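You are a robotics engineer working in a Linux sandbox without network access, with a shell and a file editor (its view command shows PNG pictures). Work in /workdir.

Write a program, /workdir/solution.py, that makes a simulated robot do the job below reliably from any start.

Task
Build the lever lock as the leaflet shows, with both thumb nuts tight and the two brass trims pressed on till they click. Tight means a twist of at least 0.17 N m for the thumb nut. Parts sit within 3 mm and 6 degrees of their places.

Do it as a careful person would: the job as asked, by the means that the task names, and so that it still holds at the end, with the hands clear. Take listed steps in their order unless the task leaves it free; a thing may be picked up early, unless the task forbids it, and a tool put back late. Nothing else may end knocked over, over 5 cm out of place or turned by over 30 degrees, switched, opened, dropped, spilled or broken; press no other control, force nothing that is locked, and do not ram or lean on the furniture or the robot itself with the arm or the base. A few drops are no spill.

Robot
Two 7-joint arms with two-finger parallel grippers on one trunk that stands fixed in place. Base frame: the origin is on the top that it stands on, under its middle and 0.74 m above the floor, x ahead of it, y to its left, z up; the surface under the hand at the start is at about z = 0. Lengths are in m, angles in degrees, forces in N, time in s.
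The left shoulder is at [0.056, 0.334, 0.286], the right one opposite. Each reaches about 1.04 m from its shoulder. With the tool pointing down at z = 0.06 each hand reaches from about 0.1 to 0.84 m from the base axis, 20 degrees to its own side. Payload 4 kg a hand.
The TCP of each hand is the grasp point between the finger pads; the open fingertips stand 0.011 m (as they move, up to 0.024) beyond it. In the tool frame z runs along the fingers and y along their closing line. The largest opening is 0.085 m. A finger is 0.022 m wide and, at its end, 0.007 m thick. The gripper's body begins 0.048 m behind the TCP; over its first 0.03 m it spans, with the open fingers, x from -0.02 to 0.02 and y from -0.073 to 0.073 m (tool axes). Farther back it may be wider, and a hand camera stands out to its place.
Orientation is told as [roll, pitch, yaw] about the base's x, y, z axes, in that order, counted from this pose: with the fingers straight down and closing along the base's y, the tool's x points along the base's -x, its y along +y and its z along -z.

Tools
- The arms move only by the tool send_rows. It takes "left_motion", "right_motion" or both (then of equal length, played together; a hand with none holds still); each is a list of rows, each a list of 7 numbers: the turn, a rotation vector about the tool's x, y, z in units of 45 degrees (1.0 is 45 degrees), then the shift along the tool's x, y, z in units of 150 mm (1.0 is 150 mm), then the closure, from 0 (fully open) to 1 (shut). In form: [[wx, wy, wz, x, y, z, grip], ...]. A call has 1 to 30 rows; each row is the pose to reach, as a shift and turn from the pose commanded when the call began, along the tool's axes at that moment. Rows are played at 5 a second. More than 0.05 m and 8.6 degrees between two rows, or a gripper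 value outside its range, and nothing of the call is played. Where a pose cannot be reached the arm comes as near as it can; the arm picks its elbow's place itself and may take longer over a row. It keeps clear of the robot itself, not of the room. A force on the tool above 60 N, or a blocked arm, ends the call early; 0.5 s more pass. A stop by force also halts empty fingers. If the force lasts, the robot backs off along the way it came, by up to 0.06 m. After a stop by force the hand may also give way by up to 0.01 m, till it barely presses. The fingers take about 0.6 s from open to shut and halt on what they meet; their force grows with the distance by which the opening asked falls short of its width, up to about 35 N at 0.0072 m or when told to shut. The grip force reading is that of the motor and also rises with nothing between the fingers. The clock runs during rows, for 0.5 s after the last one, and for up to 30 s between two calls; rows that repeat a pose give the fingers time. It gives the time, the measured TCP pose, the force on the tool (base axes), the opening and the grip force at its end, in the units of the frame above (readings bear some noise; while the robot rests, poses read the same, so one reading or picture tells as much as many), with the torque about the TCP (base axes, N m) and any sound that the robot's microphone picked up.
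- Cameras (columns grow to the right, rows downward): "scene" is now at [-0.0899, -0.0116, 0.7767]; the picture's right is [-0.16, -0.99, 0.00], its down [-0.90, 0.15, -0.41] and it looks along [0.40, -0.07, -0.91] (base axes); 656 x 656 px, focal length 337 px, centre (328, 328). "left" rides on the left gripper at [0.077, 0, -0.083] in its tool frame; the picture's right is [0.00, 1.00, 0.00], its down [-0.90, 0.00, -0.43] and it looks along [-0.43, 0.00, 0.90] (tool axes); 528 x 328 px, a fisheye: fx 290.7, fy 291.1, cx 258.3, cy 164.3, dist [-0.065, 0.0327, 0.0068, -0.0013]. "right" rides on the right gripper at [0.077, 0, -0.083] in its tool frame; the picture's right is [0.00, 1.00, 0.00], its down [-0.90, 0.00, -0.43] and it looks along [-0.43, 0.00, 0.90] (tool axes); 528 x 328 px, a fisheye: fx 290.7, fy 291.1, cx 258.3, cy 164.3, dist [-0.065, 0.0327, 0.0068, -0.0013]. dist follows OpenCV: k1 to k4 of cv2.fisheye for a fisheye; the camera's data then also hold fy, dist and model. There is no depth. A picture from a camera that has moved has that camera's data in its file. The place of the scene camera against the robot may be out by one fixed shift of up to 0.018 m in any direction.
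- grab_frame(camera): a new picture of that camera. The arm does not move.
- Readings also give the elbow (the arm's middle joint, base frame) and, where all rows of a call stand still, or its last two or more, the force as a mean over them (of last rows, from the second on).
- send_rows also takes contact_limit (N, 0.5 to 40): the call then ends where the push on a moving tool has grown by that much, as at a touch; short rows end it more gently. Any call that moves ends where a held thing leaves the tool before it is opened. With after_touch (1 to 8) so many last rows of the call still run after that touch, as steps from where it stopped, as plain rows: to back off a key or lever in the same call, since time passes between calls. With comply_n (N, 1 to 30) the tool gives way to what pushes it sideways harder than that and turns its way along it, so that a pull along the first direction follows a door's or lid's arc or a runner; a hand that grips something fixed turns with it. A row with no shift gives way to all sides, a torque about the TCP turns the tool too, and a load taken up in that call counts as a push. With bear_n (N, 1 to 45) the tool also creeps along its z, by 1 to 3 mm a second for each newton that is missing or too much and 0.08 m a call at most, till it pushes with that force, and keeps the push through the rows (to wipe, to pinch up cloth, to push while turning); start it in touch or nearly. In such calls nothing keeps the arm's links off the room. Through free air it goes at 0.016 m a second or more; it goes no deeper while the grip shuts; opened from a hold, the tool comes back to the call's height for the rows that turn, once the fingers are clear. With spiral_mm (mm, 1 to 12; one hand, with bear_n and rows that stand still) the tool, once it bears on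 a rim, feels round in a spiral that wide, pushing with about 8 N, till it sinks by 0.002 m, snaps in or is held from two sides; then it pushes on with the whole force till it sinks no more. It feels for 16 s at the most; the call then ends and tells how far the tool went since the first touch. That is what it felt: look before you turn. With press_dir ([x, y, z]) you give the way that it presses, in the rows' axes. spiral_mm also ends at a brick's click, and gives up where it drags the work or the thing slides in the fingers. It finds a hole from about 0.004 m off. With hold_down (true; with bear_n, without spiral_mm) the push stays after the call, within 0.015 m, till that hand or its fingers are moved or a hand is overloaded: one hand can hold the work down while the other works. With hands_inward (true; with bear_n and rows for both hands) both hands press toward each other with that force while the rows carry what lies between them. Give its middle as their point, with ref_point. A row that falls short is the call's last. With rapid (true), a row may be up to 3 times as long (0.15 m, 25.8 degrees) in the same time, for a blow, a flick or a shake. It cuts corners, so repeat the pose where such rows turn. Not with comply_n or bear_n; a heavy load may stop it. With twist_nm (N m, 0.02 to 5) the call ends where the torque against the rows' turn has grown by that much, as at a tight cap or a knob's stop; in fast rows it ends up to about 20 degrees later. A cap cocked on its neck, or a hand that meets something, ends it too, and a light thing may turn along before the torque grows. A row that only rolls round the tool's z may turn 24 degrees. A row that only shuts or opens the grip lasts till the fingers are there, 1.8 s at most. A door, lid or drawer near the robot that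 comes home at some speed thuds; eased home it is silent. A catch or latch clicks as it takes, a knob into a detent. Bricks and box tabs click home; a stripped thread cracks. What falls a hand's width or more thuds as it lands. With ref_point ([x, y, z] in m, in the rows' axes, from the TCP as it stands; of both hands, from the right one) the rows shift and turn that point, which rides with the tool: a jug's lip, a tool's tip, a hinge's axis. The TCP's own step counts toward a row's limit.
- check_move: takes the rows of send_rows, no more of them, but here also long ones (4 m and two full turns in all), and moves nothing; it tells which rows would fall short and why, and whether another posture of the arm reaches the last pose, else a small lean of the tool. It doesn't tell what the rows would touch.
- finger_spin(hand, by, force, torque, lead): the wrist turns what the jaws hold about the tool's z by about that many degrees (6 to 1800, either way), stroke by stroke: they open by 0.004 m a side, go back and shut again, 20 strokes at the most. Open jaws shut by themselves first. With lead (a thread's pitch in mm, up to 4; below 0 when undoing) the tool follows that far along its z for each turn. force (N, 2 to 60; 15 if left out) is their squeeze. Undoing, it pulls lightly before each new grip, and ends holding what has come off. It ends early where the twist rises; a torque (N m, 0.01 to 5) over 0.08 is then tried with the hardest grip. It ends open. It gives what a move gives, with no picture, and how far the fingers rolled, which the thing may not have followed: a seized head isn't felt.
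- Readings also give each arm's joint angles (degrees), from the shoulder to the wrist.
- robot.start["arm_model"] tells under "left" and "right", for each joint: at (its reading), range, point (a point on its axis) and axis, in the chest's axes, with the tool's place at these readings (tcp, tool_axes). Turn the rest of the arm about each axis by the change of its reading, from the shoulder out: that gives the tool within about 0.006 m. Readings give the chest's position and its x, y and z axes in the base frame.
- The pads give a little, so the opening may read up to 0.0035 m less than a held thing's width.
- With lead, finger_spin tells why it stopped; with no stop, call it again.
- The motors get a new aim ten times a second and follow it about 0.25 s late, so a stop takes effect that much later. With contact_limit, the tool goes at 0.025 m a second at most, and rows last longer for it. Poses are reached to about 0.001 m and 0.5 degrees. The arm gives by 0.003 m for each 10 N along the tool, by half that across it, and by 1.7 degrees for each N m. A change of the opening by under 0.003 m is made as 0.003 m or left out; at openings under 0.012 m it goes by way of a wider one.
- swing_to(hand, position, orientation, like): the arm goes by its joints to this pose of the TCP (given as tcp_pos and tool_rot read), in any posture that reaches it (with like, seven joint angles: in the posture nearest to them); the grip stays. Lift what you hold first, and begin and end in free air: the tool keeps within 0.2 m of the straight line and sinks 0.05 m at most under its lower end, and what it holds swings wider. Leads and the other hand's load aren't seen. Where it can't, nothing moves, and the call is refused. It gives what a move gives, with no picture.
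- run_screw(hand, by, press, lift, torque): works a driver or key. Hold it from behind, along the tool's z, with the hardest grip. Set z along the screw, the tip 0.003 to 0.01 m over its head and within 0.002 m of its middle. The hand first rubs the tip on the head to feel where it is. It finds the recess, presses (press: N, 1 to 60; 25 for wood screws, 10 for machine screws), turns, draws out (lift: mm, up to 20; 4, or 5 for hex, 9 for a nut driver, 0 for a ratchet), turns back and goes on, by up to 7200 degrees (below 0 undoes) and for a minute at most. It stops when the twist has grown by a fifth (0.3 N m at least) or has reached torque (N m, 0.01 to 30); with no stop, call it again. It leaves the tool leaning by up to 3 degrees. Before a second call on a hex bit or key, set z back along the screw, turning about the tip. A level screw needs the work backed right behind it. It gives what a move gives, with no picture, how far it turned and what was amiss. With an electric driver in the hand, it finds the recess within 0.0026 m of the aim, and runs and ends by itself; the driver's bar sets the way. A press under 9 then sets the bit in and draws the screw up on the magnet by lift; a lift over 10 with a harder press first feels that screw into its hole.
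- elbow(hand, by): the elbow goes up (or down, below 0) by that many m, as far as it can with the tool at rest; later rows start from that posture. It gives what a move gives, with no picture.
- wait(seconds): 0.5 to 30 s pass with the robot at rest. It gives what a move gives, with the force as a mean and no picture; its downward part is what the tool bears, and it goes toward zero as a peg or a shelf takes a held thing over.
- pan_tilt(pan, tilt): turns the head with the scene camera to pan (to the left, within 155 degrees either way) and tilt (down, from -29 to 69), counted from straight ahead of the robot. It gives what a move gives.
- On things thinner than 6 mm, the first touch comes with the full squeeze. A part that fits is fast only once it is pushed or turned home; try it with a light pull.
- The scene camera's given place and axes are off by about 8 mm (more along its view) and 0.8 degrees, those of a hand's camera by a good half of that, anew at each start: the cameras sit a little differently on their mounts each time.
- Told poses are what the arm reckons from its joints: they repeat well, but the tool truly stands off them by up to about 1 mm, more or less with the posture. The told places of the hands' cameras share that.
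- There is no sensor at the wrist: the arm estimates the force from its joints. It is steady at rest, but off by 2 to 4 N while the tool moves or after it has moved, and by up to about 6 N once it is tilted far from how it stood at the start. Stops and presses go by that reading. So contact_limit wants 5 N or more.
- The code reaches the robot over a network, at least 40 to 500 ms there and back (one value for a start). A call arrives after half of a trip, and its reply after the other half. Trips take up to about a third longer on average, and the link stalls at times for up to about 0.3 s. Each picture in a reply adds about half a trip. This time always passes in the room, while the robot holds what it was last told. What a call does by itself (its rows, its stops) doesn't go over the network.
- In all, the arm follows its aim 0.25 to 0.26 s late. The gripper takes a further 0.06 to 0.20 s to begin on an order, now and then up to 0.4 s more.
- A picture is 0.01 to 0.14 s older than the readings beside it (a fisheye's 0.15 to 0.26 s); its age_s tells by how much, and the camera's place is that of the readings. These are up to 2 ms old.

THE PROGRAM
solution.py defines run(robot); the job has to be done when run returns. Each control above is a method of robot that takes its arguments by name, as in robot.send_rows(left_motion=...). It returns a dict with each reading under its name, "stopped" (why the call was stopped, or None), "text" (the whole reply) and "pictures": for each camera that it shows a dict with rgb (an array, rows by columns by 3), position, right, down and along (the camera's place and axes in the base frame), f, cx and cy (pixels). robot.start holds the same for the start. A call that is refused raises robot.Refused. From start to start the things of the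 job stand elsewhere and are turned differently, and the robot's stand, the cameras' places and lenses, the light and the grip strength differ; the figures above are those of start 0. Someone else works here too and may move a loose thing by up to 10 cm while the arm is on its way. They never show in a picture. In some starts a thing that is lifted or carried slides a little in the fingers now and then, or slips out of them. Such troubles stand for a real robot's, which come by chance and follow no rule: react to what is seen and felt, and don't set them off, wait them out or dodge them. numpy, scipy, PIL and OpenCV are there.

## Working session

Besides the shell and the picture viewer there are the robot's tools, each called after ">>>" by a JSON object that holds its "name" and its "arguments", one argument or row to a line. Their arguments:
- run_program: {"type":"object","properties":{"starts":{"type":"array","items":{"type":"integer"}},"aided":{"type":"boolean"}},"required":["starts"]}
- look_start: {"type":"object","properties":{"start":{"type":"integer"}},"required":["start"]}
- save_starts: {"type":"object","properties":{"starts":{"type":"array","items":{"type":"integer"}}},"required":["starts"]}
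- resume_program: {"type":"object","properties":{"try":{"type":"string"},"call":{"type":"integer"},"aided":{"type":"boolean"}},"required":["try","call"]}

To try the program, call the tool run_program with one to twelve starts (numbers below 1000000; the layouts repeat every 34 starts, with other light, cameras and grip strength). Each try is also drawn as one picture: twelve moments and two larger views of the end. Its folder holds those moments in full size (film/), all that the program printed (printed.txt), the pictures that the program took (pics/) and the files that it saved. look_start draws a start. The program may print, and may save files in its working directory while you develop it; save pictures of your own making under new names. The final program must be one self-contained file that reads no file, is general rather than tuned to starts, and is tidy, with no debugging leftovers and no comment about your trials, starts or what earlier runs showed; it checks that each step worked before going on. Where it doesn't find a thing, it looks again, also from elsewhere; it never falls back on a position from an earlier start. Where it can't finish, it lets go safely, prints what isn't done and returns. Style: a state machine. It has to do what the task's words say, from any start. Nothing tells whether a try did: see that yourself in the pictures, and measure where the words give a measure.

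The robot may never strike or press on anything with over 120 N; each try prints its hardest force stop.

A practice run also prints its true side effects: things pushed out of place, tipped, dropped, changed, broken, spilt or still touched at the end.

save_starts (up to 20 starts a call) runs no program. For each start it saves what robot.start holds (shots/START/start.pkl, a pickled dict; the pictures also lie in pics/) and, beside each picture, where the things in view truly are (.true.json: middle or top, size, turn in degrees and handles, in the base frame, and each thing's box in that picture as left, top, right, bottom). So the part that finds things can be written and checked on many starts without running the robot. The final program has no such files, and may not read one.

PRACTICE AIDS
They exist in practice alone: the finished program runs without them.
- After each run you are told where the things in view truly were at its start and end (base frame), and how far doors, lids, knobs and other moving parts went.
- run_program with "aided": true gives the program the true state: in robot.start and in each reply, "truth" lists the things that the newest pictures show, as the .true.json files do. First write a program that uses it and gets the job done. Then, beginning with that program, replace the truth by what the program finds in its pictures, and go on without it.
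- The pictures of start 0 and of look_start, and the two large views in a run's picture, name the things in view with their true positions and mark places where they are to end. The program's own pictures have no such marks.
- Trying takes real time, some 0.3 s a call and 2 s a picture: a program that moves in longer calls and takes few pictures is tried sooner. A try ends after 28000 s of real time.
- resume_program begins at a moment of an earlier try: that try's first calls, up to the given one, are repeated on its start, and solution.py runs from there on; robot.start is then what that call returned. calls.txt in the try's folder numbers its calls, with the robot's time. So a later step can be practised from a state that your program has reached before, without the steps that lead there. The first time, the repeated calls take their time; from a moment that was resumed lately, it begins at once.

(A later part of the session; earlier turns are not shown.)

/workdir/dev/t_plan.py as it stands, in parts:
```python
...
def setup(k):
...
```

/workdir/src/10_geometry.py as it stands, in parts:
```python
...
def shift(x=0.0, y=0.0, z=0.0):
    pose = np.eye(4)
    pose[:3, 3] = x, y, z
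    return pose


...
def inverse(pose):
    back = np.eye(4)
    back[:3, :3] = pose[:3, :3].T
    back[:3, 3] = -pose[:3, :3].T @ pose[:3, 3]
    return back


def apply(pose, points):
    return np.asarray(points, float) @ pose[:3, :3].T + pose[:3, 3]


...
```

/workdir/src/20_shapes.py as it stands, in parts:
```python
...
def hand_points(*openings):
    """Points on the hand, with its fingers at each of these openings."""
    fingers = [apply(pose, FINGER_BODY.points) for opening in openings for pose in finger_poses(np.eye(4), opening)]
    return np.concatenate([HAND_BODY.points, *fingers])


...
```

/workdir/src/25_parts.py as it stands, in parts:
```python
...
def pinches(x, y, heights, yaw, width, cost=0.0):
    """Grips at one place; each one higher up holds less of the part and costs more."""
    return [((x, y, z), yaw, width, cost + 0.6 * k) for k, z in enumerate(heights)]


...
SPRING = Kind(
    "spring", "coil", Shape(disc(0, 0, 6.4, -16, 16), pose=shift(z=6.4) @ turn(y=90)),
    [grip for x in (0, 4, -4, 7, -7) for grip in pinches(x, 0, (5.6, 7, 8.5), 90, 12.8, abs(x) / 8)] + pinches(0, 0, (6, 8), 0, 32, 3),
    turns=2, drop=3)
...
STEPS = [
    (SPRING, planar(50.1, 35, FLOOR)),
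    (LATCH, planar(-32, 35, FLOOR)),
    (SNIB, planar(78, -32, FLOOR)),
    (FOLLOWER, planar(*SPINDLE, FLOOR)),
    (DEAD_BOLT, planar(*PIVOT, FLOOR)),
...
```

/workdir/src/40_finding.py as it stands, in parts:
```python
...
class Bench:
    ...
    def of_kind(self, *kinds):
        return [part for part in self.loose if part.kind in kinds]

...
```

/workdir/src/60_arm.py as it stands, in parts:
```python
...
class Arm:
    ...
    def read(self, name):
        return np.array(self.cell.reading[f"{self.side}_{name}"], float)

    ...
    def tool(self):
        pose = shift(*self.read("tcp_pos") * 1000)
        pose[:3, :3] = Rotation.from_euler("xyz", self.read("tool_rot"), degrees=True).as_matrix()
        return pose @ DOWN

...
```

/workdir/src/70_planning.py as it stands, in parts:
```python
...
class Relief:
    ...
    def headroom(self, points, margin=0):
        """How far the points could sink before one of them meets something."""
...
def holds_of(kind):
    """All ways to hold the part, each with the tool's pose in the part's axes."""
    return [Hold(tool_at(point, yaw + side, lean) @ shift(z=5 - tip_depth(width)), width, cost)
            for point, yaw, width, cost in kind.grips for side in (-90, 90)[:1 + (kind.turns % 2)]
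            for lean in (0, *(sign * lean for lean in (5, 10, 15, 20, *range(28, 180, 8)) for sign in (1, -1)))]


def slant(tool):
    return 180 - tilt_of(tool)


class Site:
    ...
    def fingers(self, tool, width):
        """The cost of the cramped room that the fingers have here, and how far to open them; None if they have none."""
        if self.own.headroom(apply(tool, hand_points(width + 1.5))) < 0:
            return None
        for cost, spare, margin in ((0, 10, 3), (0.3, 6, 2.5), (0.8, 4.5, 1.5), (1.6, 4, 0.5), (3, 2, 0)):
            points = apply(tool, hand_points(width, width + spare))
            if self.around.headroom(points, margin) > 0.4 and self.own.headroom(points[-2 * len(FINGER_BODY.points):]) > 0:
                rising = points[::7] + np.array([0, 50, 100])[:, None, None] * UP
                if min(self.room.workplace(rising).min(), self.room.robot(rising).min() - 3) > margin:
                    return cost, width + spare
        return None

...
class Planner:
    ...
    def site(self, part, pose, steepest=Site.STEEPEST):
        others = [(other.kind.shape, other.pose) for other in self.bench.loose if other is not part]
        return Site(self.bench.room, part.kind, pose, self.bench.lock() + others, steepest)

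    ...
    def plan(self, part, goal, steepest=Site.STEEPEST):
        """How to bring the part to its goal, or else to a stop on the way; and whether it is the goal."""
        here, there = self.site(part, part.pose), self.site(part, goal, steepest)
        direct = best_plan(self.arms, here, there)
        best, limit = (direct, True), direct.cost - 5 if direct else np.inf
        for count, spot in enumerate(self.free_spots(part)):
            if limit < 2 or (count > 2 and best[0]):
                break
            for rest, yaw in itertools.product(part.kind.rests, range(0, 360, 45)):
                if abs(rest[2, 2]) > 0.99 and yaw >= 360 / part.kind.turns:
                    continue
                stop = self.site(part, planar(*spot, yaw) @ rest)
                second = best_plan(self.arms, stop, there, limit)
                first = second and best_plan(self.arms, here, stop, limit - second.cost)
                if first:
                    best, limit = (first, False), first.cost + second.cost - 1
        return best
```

View /workdir/start0/pics/000_scene.png

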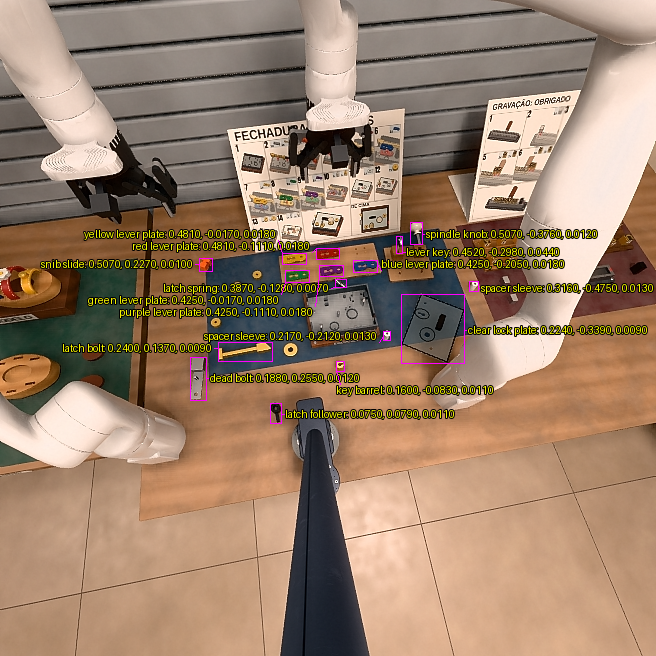

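```bash
cd /workdir && ls runs/004_start0 runs/005_start0 | head -80; ls v | head -80; ls -la dev/bench | head -5; (OMP_NUM_THREADS=1 nohup python dev/t_find.py a > /tmp/fa.txt 2>&1 &) ; (OMP_NUM_THREADS=1 nohup python dev/t_find.py b > /tmp/fb.txt 2>&1 &)
```

```text
runs/004_start0:
calls.txt
case0.pkl
case0.png
film
film.png
leaf0.pkl
leaf0.png
leaf1.pkl
leaf1.png
leaf2.pkl
leaf2.png
leaf3.pkl
leaf3.png
leaf4.pkl
leaf4.png
leaf5.pkl
leaf5.png
leaf6.pkl
leaf6.png
leaf7.pkl
leaf7.png
leaf8.pkl
leaf8.png
pics
printed.txt
solution.py

runs/005_start0:
calls.txt
case_l0a.pkl
case_l0a.png
case_l0b.pkl
case_l0b.png
case_l180a.pkl
case_l180a.png
case_l180b.pkl
case_l180b.png
case_l270a.pkl
case_l270a.png
case_l270b.pkl
case_l270b.png
case_l90a.pkl
case_l90a.png
case_l90b.pkl
case_l90b.png
case_r0a.pkl
case_r0a.png
case_r0b.pkl
case_r0b.png
case_r0s.pkl
case_r0s.png
case_r0t.pkl
case_r0t.png
case_r180a.pkl
case_r180a.png
case_r180b.pkl
case_r180b.png
case_r180s.pkl
case_r180s.png
case_r180t.pkl
case_r180t.png
case_r270a.pkl
case_r270a.png
case_r270b.pkl
case_r270b.png
case_r270s.pkl
case_r270s.png
case_r270t.pkl
case_r270t.png
case_r90a.pkl
case_r90a.png
case_r90b.pkl
case_r90b.png
case_r90s.pkl
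case_r90s.png
case_r90t.pkl
case_r90t.png
film
film.png
a.png
b.png
c.png
l0.png
l1.png
l2.png
l3.png
l4.png
l5.png
l6.png
l7.png
l8.png
leaf.png
m0.png
m1.png
m2.png
total 280
drwxr-xr-x 2 agent agent 4096 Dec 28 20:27 .
drwxr-xr-x 3 agent agent 4096 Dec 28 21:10 ..
-rw-r--r-- 1 agent agent 4971 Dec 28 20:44 0.pkl
-rw-r--r-- 1 agent agent 4971 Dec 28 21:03 1.pkl
```

View /workdir/v/leaf.png

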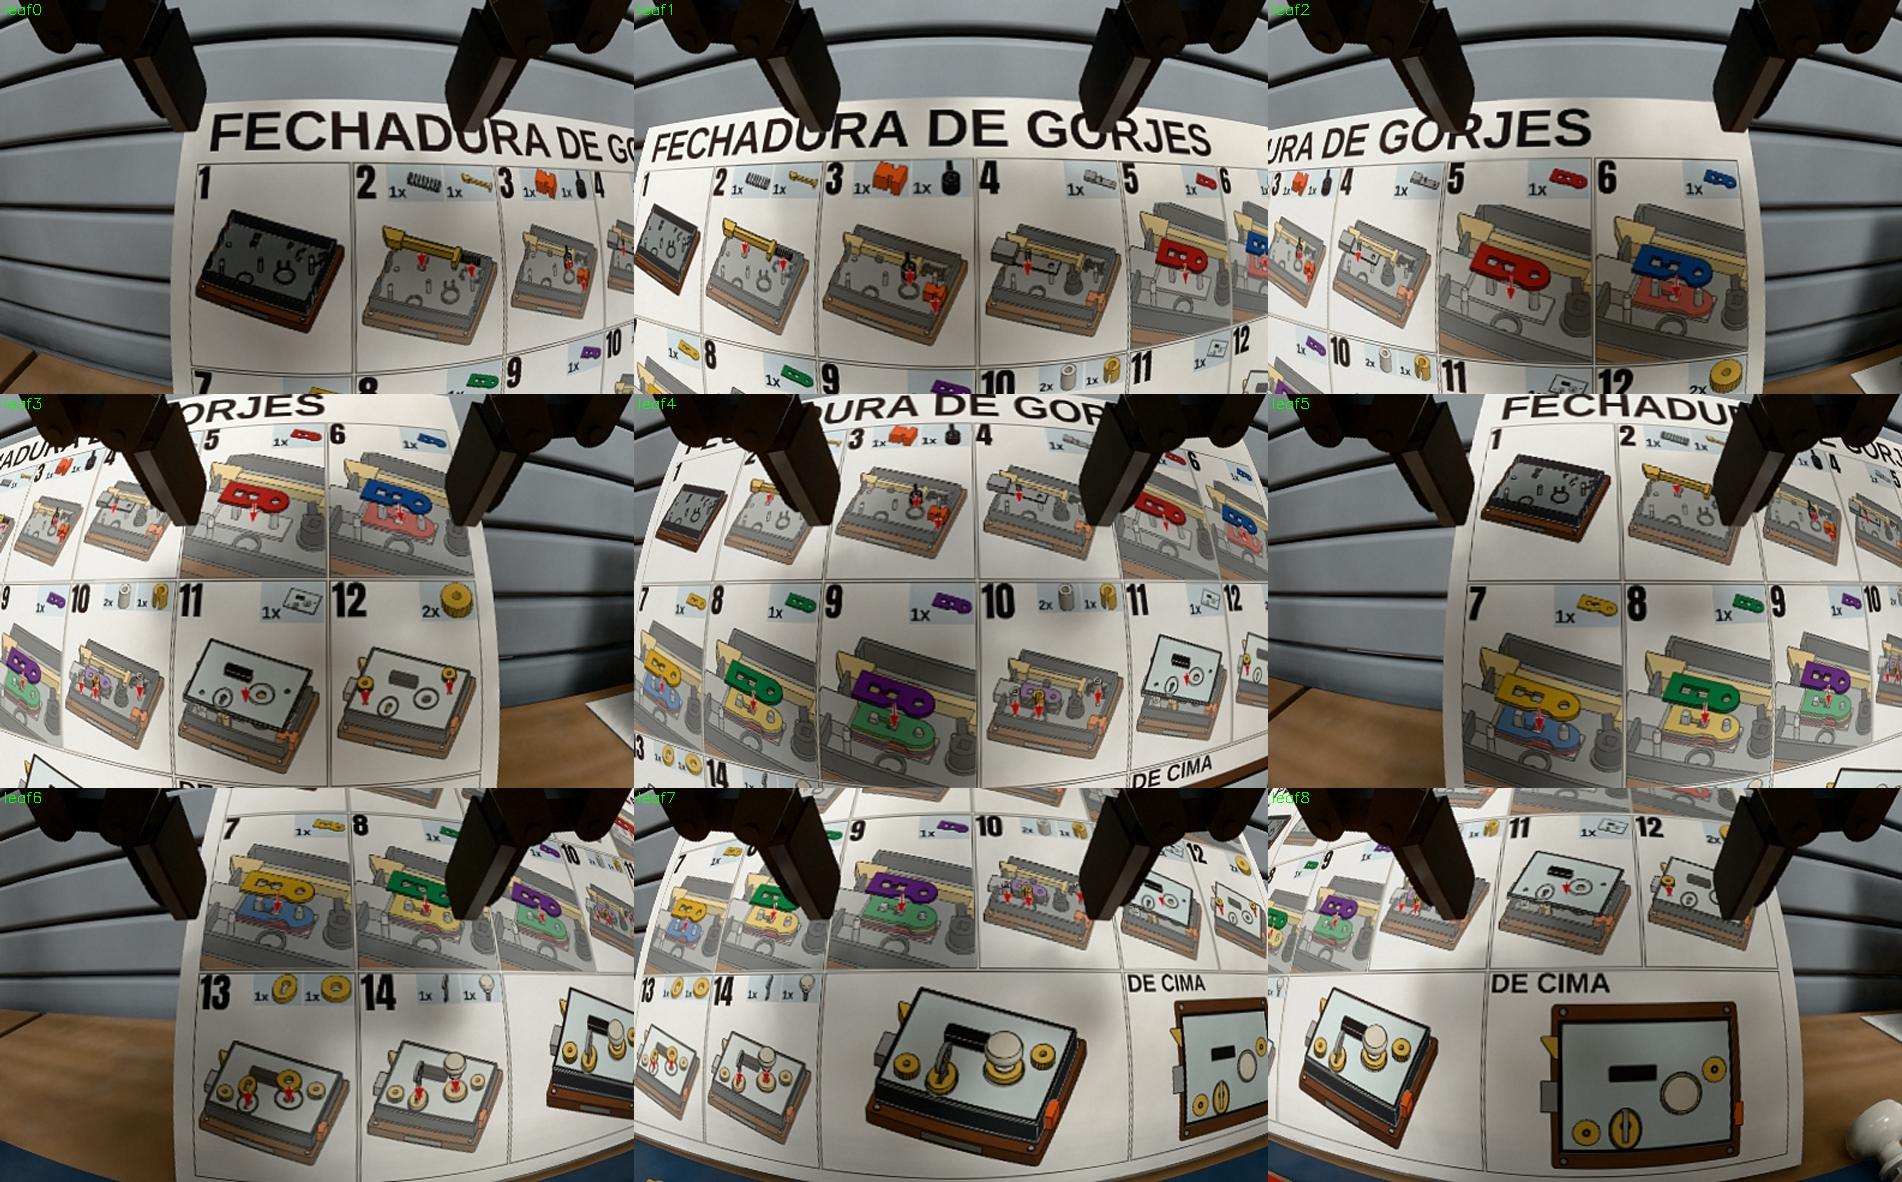

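View /workdir/runs/005_start0/case_r180b.png

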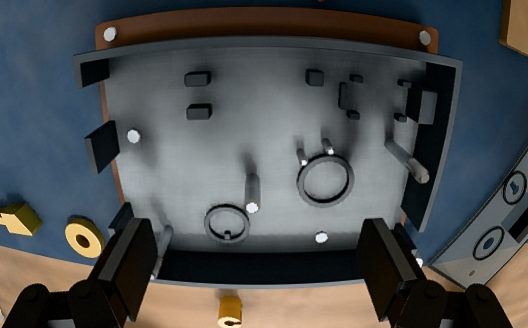

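```bash
cd /workdir && cat > /tmp/dbg.py <<'E'
import sys; sys.argv=['x']
__name__='m'
exec(open('/workdir/dev/t_plan.py').read())
c,b=setup(0); P=Planner(c,b); p=b.of_kind(SPRING)[0]
G=b.case@shift(z=3)@STEPS[0][1]
here,there=P.site(p,p.pose),P.site(p,G)
print(inverse(b.case)@p.pose)
for h in holds_of(SPRING):
    if slant(h.tool)<1:
        r=[]
        for s in (here,there):
            for T in s.poses@h.tool:
                pts=apply(T,hand_points(h.width,h.width+2))
                r.append((round(s.own.headroom(apply(T,hand_points(h.width+1.5))),1),round(s.around.headroom(pts,0),1),s.fingers(T,h.width)))
        print(h.tool[:3,3],r)
E
OMP_NUM_THREADS=1 python /tmp/dbg.py; cat /tmp/fa.txt /tmp/fb.txt
```

```text
[[ 0.64  0.77  0.   17.16]
 [-0.77  0.64  0.   94.41]
 [ 0.    0.    1.    0.  ]
 [ 0.    0.    0.    1.  ]]
[-0.   0.  24.8] [(0.6, -6.2, None), (0.6, -6.2, None), (26.1, -26.6, None), (26.1, -26.6, None)]
[-0.   0.  26.2] [(2.0, -4.8, None), (2.0, -4.8, None), (27.5, -25.2, None), (27.5, -25.2, None)]
[-0.   0.  27.7] [(3.5, -3.3, None), (3.5, -3.3, None), (29.0, -23.7, None), (29.0, -23.7, None)]
[ 4.   0.  24.8] [(0.6, -14.2, None), (0.6, -7.4, None), (26.1, -28.2, None), (26.1, -14.7, None)]
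[ 4.   0.  26.2] [(2.0, -12.8, None), (2.0, -6.0, None), (27.5, -26.8, None), (27.5, -13.3, None)]
[ 4.   0.  27.7] [(3.5, -11.3, None), (3.5, -4.5, None), (29.0, -25.3, None), (29.0, -11.8, None)]
[-4.   0.  24.8] [(0.6, -7.4, None), (0.6, -14.2, None), (26.1, -14.7, None), (26.1, -28.2, None)]
[-4.   0.  26.2] [(2.0, -6.0, None), (2.0, -12.8, None), (27.5, -13.3, None), (27.5, -26.8, None)]
[-4.   0.  27.7] [(3.5, -4.5, None), (3.5, -11.3, None), (29.0, -11.8, None), (29.0, -25.3, None)]
[ 7.   0.  24.8] [(0.6, -15.7, None), (0.6, -7.4, None), (26.1, -28.2, None), (26.1, -14.7, None)]
[ 7.   0.  26.2] [(2.0, -14.3, None), (2.0, -6.0, None), (27.5, -26.8, None), (27.5, -13.3, None)]
[ 7.   0.  27.7] [(3.5, -12.8, None), (3.5, -4.5, None), (29.0, -25.3, None), (29.0, -11.8, None)]
[-7.   0.  24.8] [(0.6, -7.4, None), (0.6, -15.7, None), (26.1, -14.7, None), (26.1, -28.2, None)]
[-7.   0.  26.2] [(2.0, -6.0, None), (2.0, -14.3, None), (27.5, -13.3, None), (27.5, -26.8, None)]
[-7.   0.  27.7] [(3.5, -4.5, None), (3.5, -12.8, None), (29.0, -11.8, None), (29.0, -25.3, None)]
[-0.    0.   24.27] [(1.1, -16.8, None), (1.1, -16.8, None), (26.6, -14.3, None), (26.6, -14.3, None)]
[-0.    0.   26.27] [(3.1, -14.8, None), (3.1, -14.8, None), (28.6, -12.3, None), (28.6, -12.3, None)]
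0: 23s [11, 6, 2, 0, 0, 0, 0, 0, 0] []
4: 24s [11, 5, 2, 1, 1, 0, 0, 0, 0] [] BAD key barrel 0mm 25deg w0.81
35: 17s [11, 10, 4, 0, 0, 0, 0, 0] [] BAD spring 4mm 153deg w0.66
2: 33s [12, 10, 4, 4, 1, 0, 0] [('key', 0.56)]
33: 24s [13, 11, 5, 1, 1, 0, 0, 0] [('green lever', 0.56)]
```

```bash
cd /workdir && python - <<'E'
import re
s=open('src/70_planning.py').read()
s=s.replace('''        for cost, spare, margin in ((0, 10, 3), (0.3, 6, 2.5), (0.8, 4.5, 1.5), (1.6, 4, 0.5), (3, 2, 0)):
''','''        for cost, spare, margin in ((0, 10, 3), (0.3, 6, 2.5), (0.8, 4.5, 1.5), (1.6, 4, 0.5), (3, 3, 0), (6, 1, 0)):
''')
s=s.replace("return cost, width + spare","return cost, max(width + max(spare, 3), 12.5)")
open('src/70_planning.py','w').write(s)
s=open('src/25_parts.py').read()
s=s.replace("for x in (0, 4, -4, 7, -7) for grip in pinches(x, 0, (5.6, 7, 8.5), 90, 12.8, abs(x) / 8)]","for x in range(-8, 9, 2) for grip in pinches(x, 0, (5.6, 7, 8.5, 10), 90, 12.8, abs(x) / 8)]")
open('src/25_parts.py','w').write(s)
E
sleep 400; cat /tmp/fa.txt /tmp/fb.txt
```

```text
0: 23s [11, 6, 2, 0, 0, 0, 0, 0, 0] []
4: 24s [11, 5, 2, 1, 1, 0, 0, 0, 0] [] BAD key barrel 0mm 25deg w0.81
35: 17s [11, 10, 4, 0, 0, 0, 0, 0] [] BAD spring 4mm 153deg w0.66
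39: 17s [10, 8, 5, 0, 0, 0, 0, 0, 0] [] BAD spring 3mm 13deg w0.69
41: 24s [11, 6, 3, 1, 1, 1, 1, 1] [('spring', 0.54)]
43: 30s [13, 9, 5, 3, 2, 2, 1, 1, 0] [] BAD spring 2mm 13deg w0.67
45: 21s [8, 6, 1, 1, 1, 1, 1, 1] [('yellow lever', 0.56), ('spring', 0.53)] BAD spring 492mm 76deg w0.53
47: 32s [14, 6, 2, 2, 2, 1, 1, 1, 1] [('spring', 0.53)] BAD spring 3mm 150deg w0.53 BAD sleeve 11mm 1deg w0.80
49: 22s [9, 6, 1, 0, 0, 0, 0, 0, 0] []
51: 30s [14, 6, 5, 1, 1, 1, 0] [('spring', 0.58), ('key', 0.58)]
53: 29s [11, 6, 5, 2, 1, 1, 0, 0, 0] [] BAD key barrel 1mm 15deg w0.69
55: 22s [11, 7, 5, 2, 1, 1, 0, 0] [] BAD key barrel 1mm 32deg w0.80
57: 27s [13, 9, 4, 1] [] MISSING oval trim
59: 20s [8, 3, 3, 2, 2, 0, 0, 0] [] BAD key barrel 0mm 22deg w0.80
61: 31s [11, 7, 4, 2, 1, 1, 1, 1] [('spring', 0.31)] BAD spring 471mm 17deg w0.31
63: 20s [12, 6, 3, 0, 0, 0, 0, 0] [('spring', 0.56)]
65: 25s [14, 8, 4, 0, 0, 0, 0, 0] []
2: 33s [12, 10, 4, 4, 1, 0, 0] [('key', 0.56)]
33: 24s [13, 11, 5, 1, 1, 0, 0, 0] [('green lever', 0.56)]
37: 29s [9, 4, 2, 0, 0, 0, 0] [] BAD key barrel 0mm 116deg w0.67
40: 44s [13, 11, 6, 2, 1, 0, 0, 0] [('lever board', 0.58)] BAD key barrel 1mm 25deg w0.79
42: 33s [9, 2, 2, 2, 2, 1, 1, 1] [('spring', 0.47)] BAD key barrel 1mm 71deg w0.71
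44: 30s [13, 10, 3, 1, 0, 0, 0, 0] []
46: 30s [12, 8, 4, 2, 2, 0, 0, 0, 0] [] BAD spring 2mm 14deg w0.64
48: 29s [11, 4, 3, 1, 1, 0, 0, 0, 0] [] BAD key barrel 0mm 22deg w0.70
50: 21s [11, 4, 1, 1, 1, 0, 0, 0] [] BAD key barrel 1mm 46deg w0.87
52: 23s [13, 8, 5, 1, 1, 1, 1, 1] [('spring', 0.42)] BAD spring 4mm 120deg w0.42 BAD key barrel 1mm 105deg w0.77
54: 27s [13, 8, 4, 3, 3, 1, 1, 1] [('follower', 0.56), ('spring', 0.38)] BAD spring 230mm 104deg w0.38
56: 29s [13, 11, 3, 3, 1, 1, 1, 0] []
58: 30s [14, 8, 3, 1, 0, 0, 0, 0, 0] [] BAD spring 1mm 150deg w0.70
60: 20s [14, 7, 2, 0, 0, 0, 0] [('spring', 0.57)] BAD key barrel 1mm 25deg w0.74
62: 25s [12, 7, 2, 1, 0, 0, 0, 0] [('key', 0.57)] BAD key barrel 2mm 18deg w0.66
64: 44s [14, 9, 3, 2, 2, 3, 2, 0] [('sleeve', 0.58), ('lever board', 0.57)] BAD key barrel 1mm 108deg w0.70
66: 27s [11, 9, 5, 3, 1, 1, 1, 1] [('spring', 0.46)] BAD spring 3mm 19deg w0.46 BAD key barrel 0mm 88deg w0.75
```

```bash
cd /workdir && (N=1 OMP_NUM_THREADS=1 nohup python dev/t_plan.py a > /tmp/pa.txt 2>&1 &) ; (N=1 OMP_NUM_THREADS=1 nohup python dev/t_plan.py b > /tmp/pb.txt 2>&1 &) ; sleep 560; cat /tmp/pa.txt /tmp/pb.txt
```

```text
0 325s spring:NONE oval trim:l4/0 knob:r1/0>l7/28
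2 28s spring:r13/5 latch bolt:l6/15 snib:l4/16 follower:l1/0>r0/0 dead bolt:l7/15 red:r5/15 yellow:NONE green:NONE purple:r4/10 sleeve:r4/10 key barrel:l2/5>r3/8 thumb nut:NONE thumb nut:l1/5>r0/0 oval trim:l7/15>r6/5 round trim:l2/5>r1/0
4 19s spring:r8/0 oval trim:r4/0
6 9s spring:r6/0 clear plate:l4/15 oval trim:l4/0
8 39s spring:l6/10>r6/0 latch bolt:l5/10 snib:l3/10>r1/0 dead bolt:l5/10 red:r5/15 yellow:l6/20 green:l6/20 purple:r4/10 key barrel:l5/10 thumb nut:l4/15>r1/0 oval trim:l4/10>r4/0
10 62s spring:r11/10 snib:r10/40 oval trim:r4/0
12 19s spring:l7/0 latch bolt:r4/5 thumb nut:r3/15>r0/0 oval trim:r4/0
1 128s spring:NONE oval trim:r4/0
3 18s spring:l14/36 latch bolt:l4/0 key barrel:l1/0>l5/10 thumb nut:NONE oval trim:l7/10
5 31s spring:r6/0 latch bolt:l4/0 dead bolt:l5/10 red:r5/20 yellow:l6/20 green:l6/20 purple:r4/15 key barrel:l5/10 thumb nut:l0/0>r1/0 thumb nut:r4/20>r0/0 oval trim:l0/0>r4/0 round trim:NONE
7 29s spring:l6/15>l7/0 snib:l5/28 key barrel:l5/10 clear plate:r4/15 thumb nut:NONE oval trim:l7/10
```

```bash
cd /workdir && pkill -f t_plan; sed -i 's/if limit < 2 or (count > 2 and best\[0\]):/if limit < 2 or count > (2 if best[0] else 5):/' src/70_planning.py && (N=1 OMP_NUM_THREADS=1 nohup python dev/t_plan.py 14 16 18 20 22 24 26 28 30 32 33 > /tmp/pa2.txt 2>&1 &) ; (N=1 OMP_NUM_THREADS=1 nohup python dev/t_plan.py 9 11 13 15 17 19 21 23 25 27 29 31 > /tmp/pb2.txt 2>&1 &) ; cat runs/012_start0/calls.txt | head -20; ls runs/012_start0
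```

```text
1 17.1 s swing_to
2 17.5 s grab_frame
3 19.7 s send_rows
4 20.9 s send_rows
5 26.3 s send_rows
6 27.5 s send_rows
7 28.6 s send_rows
8 34.0 s send_rows
9 35.2 s send_rows
10 36.2 s send_rows
11 40.1 s send_rows
12 41.1 s send_rows
13 42.1 s send_rows
14 45.8 s send_rows
15 46.8 s send_rows
16 47.8 s send_rows
17 51.2 s send_rows
18 52.2 s send_rows
19 53.4 s send_rows
20 58.7 s send_rows
calls.txt
film
film.png
pics
printed.txt
solution.py
```

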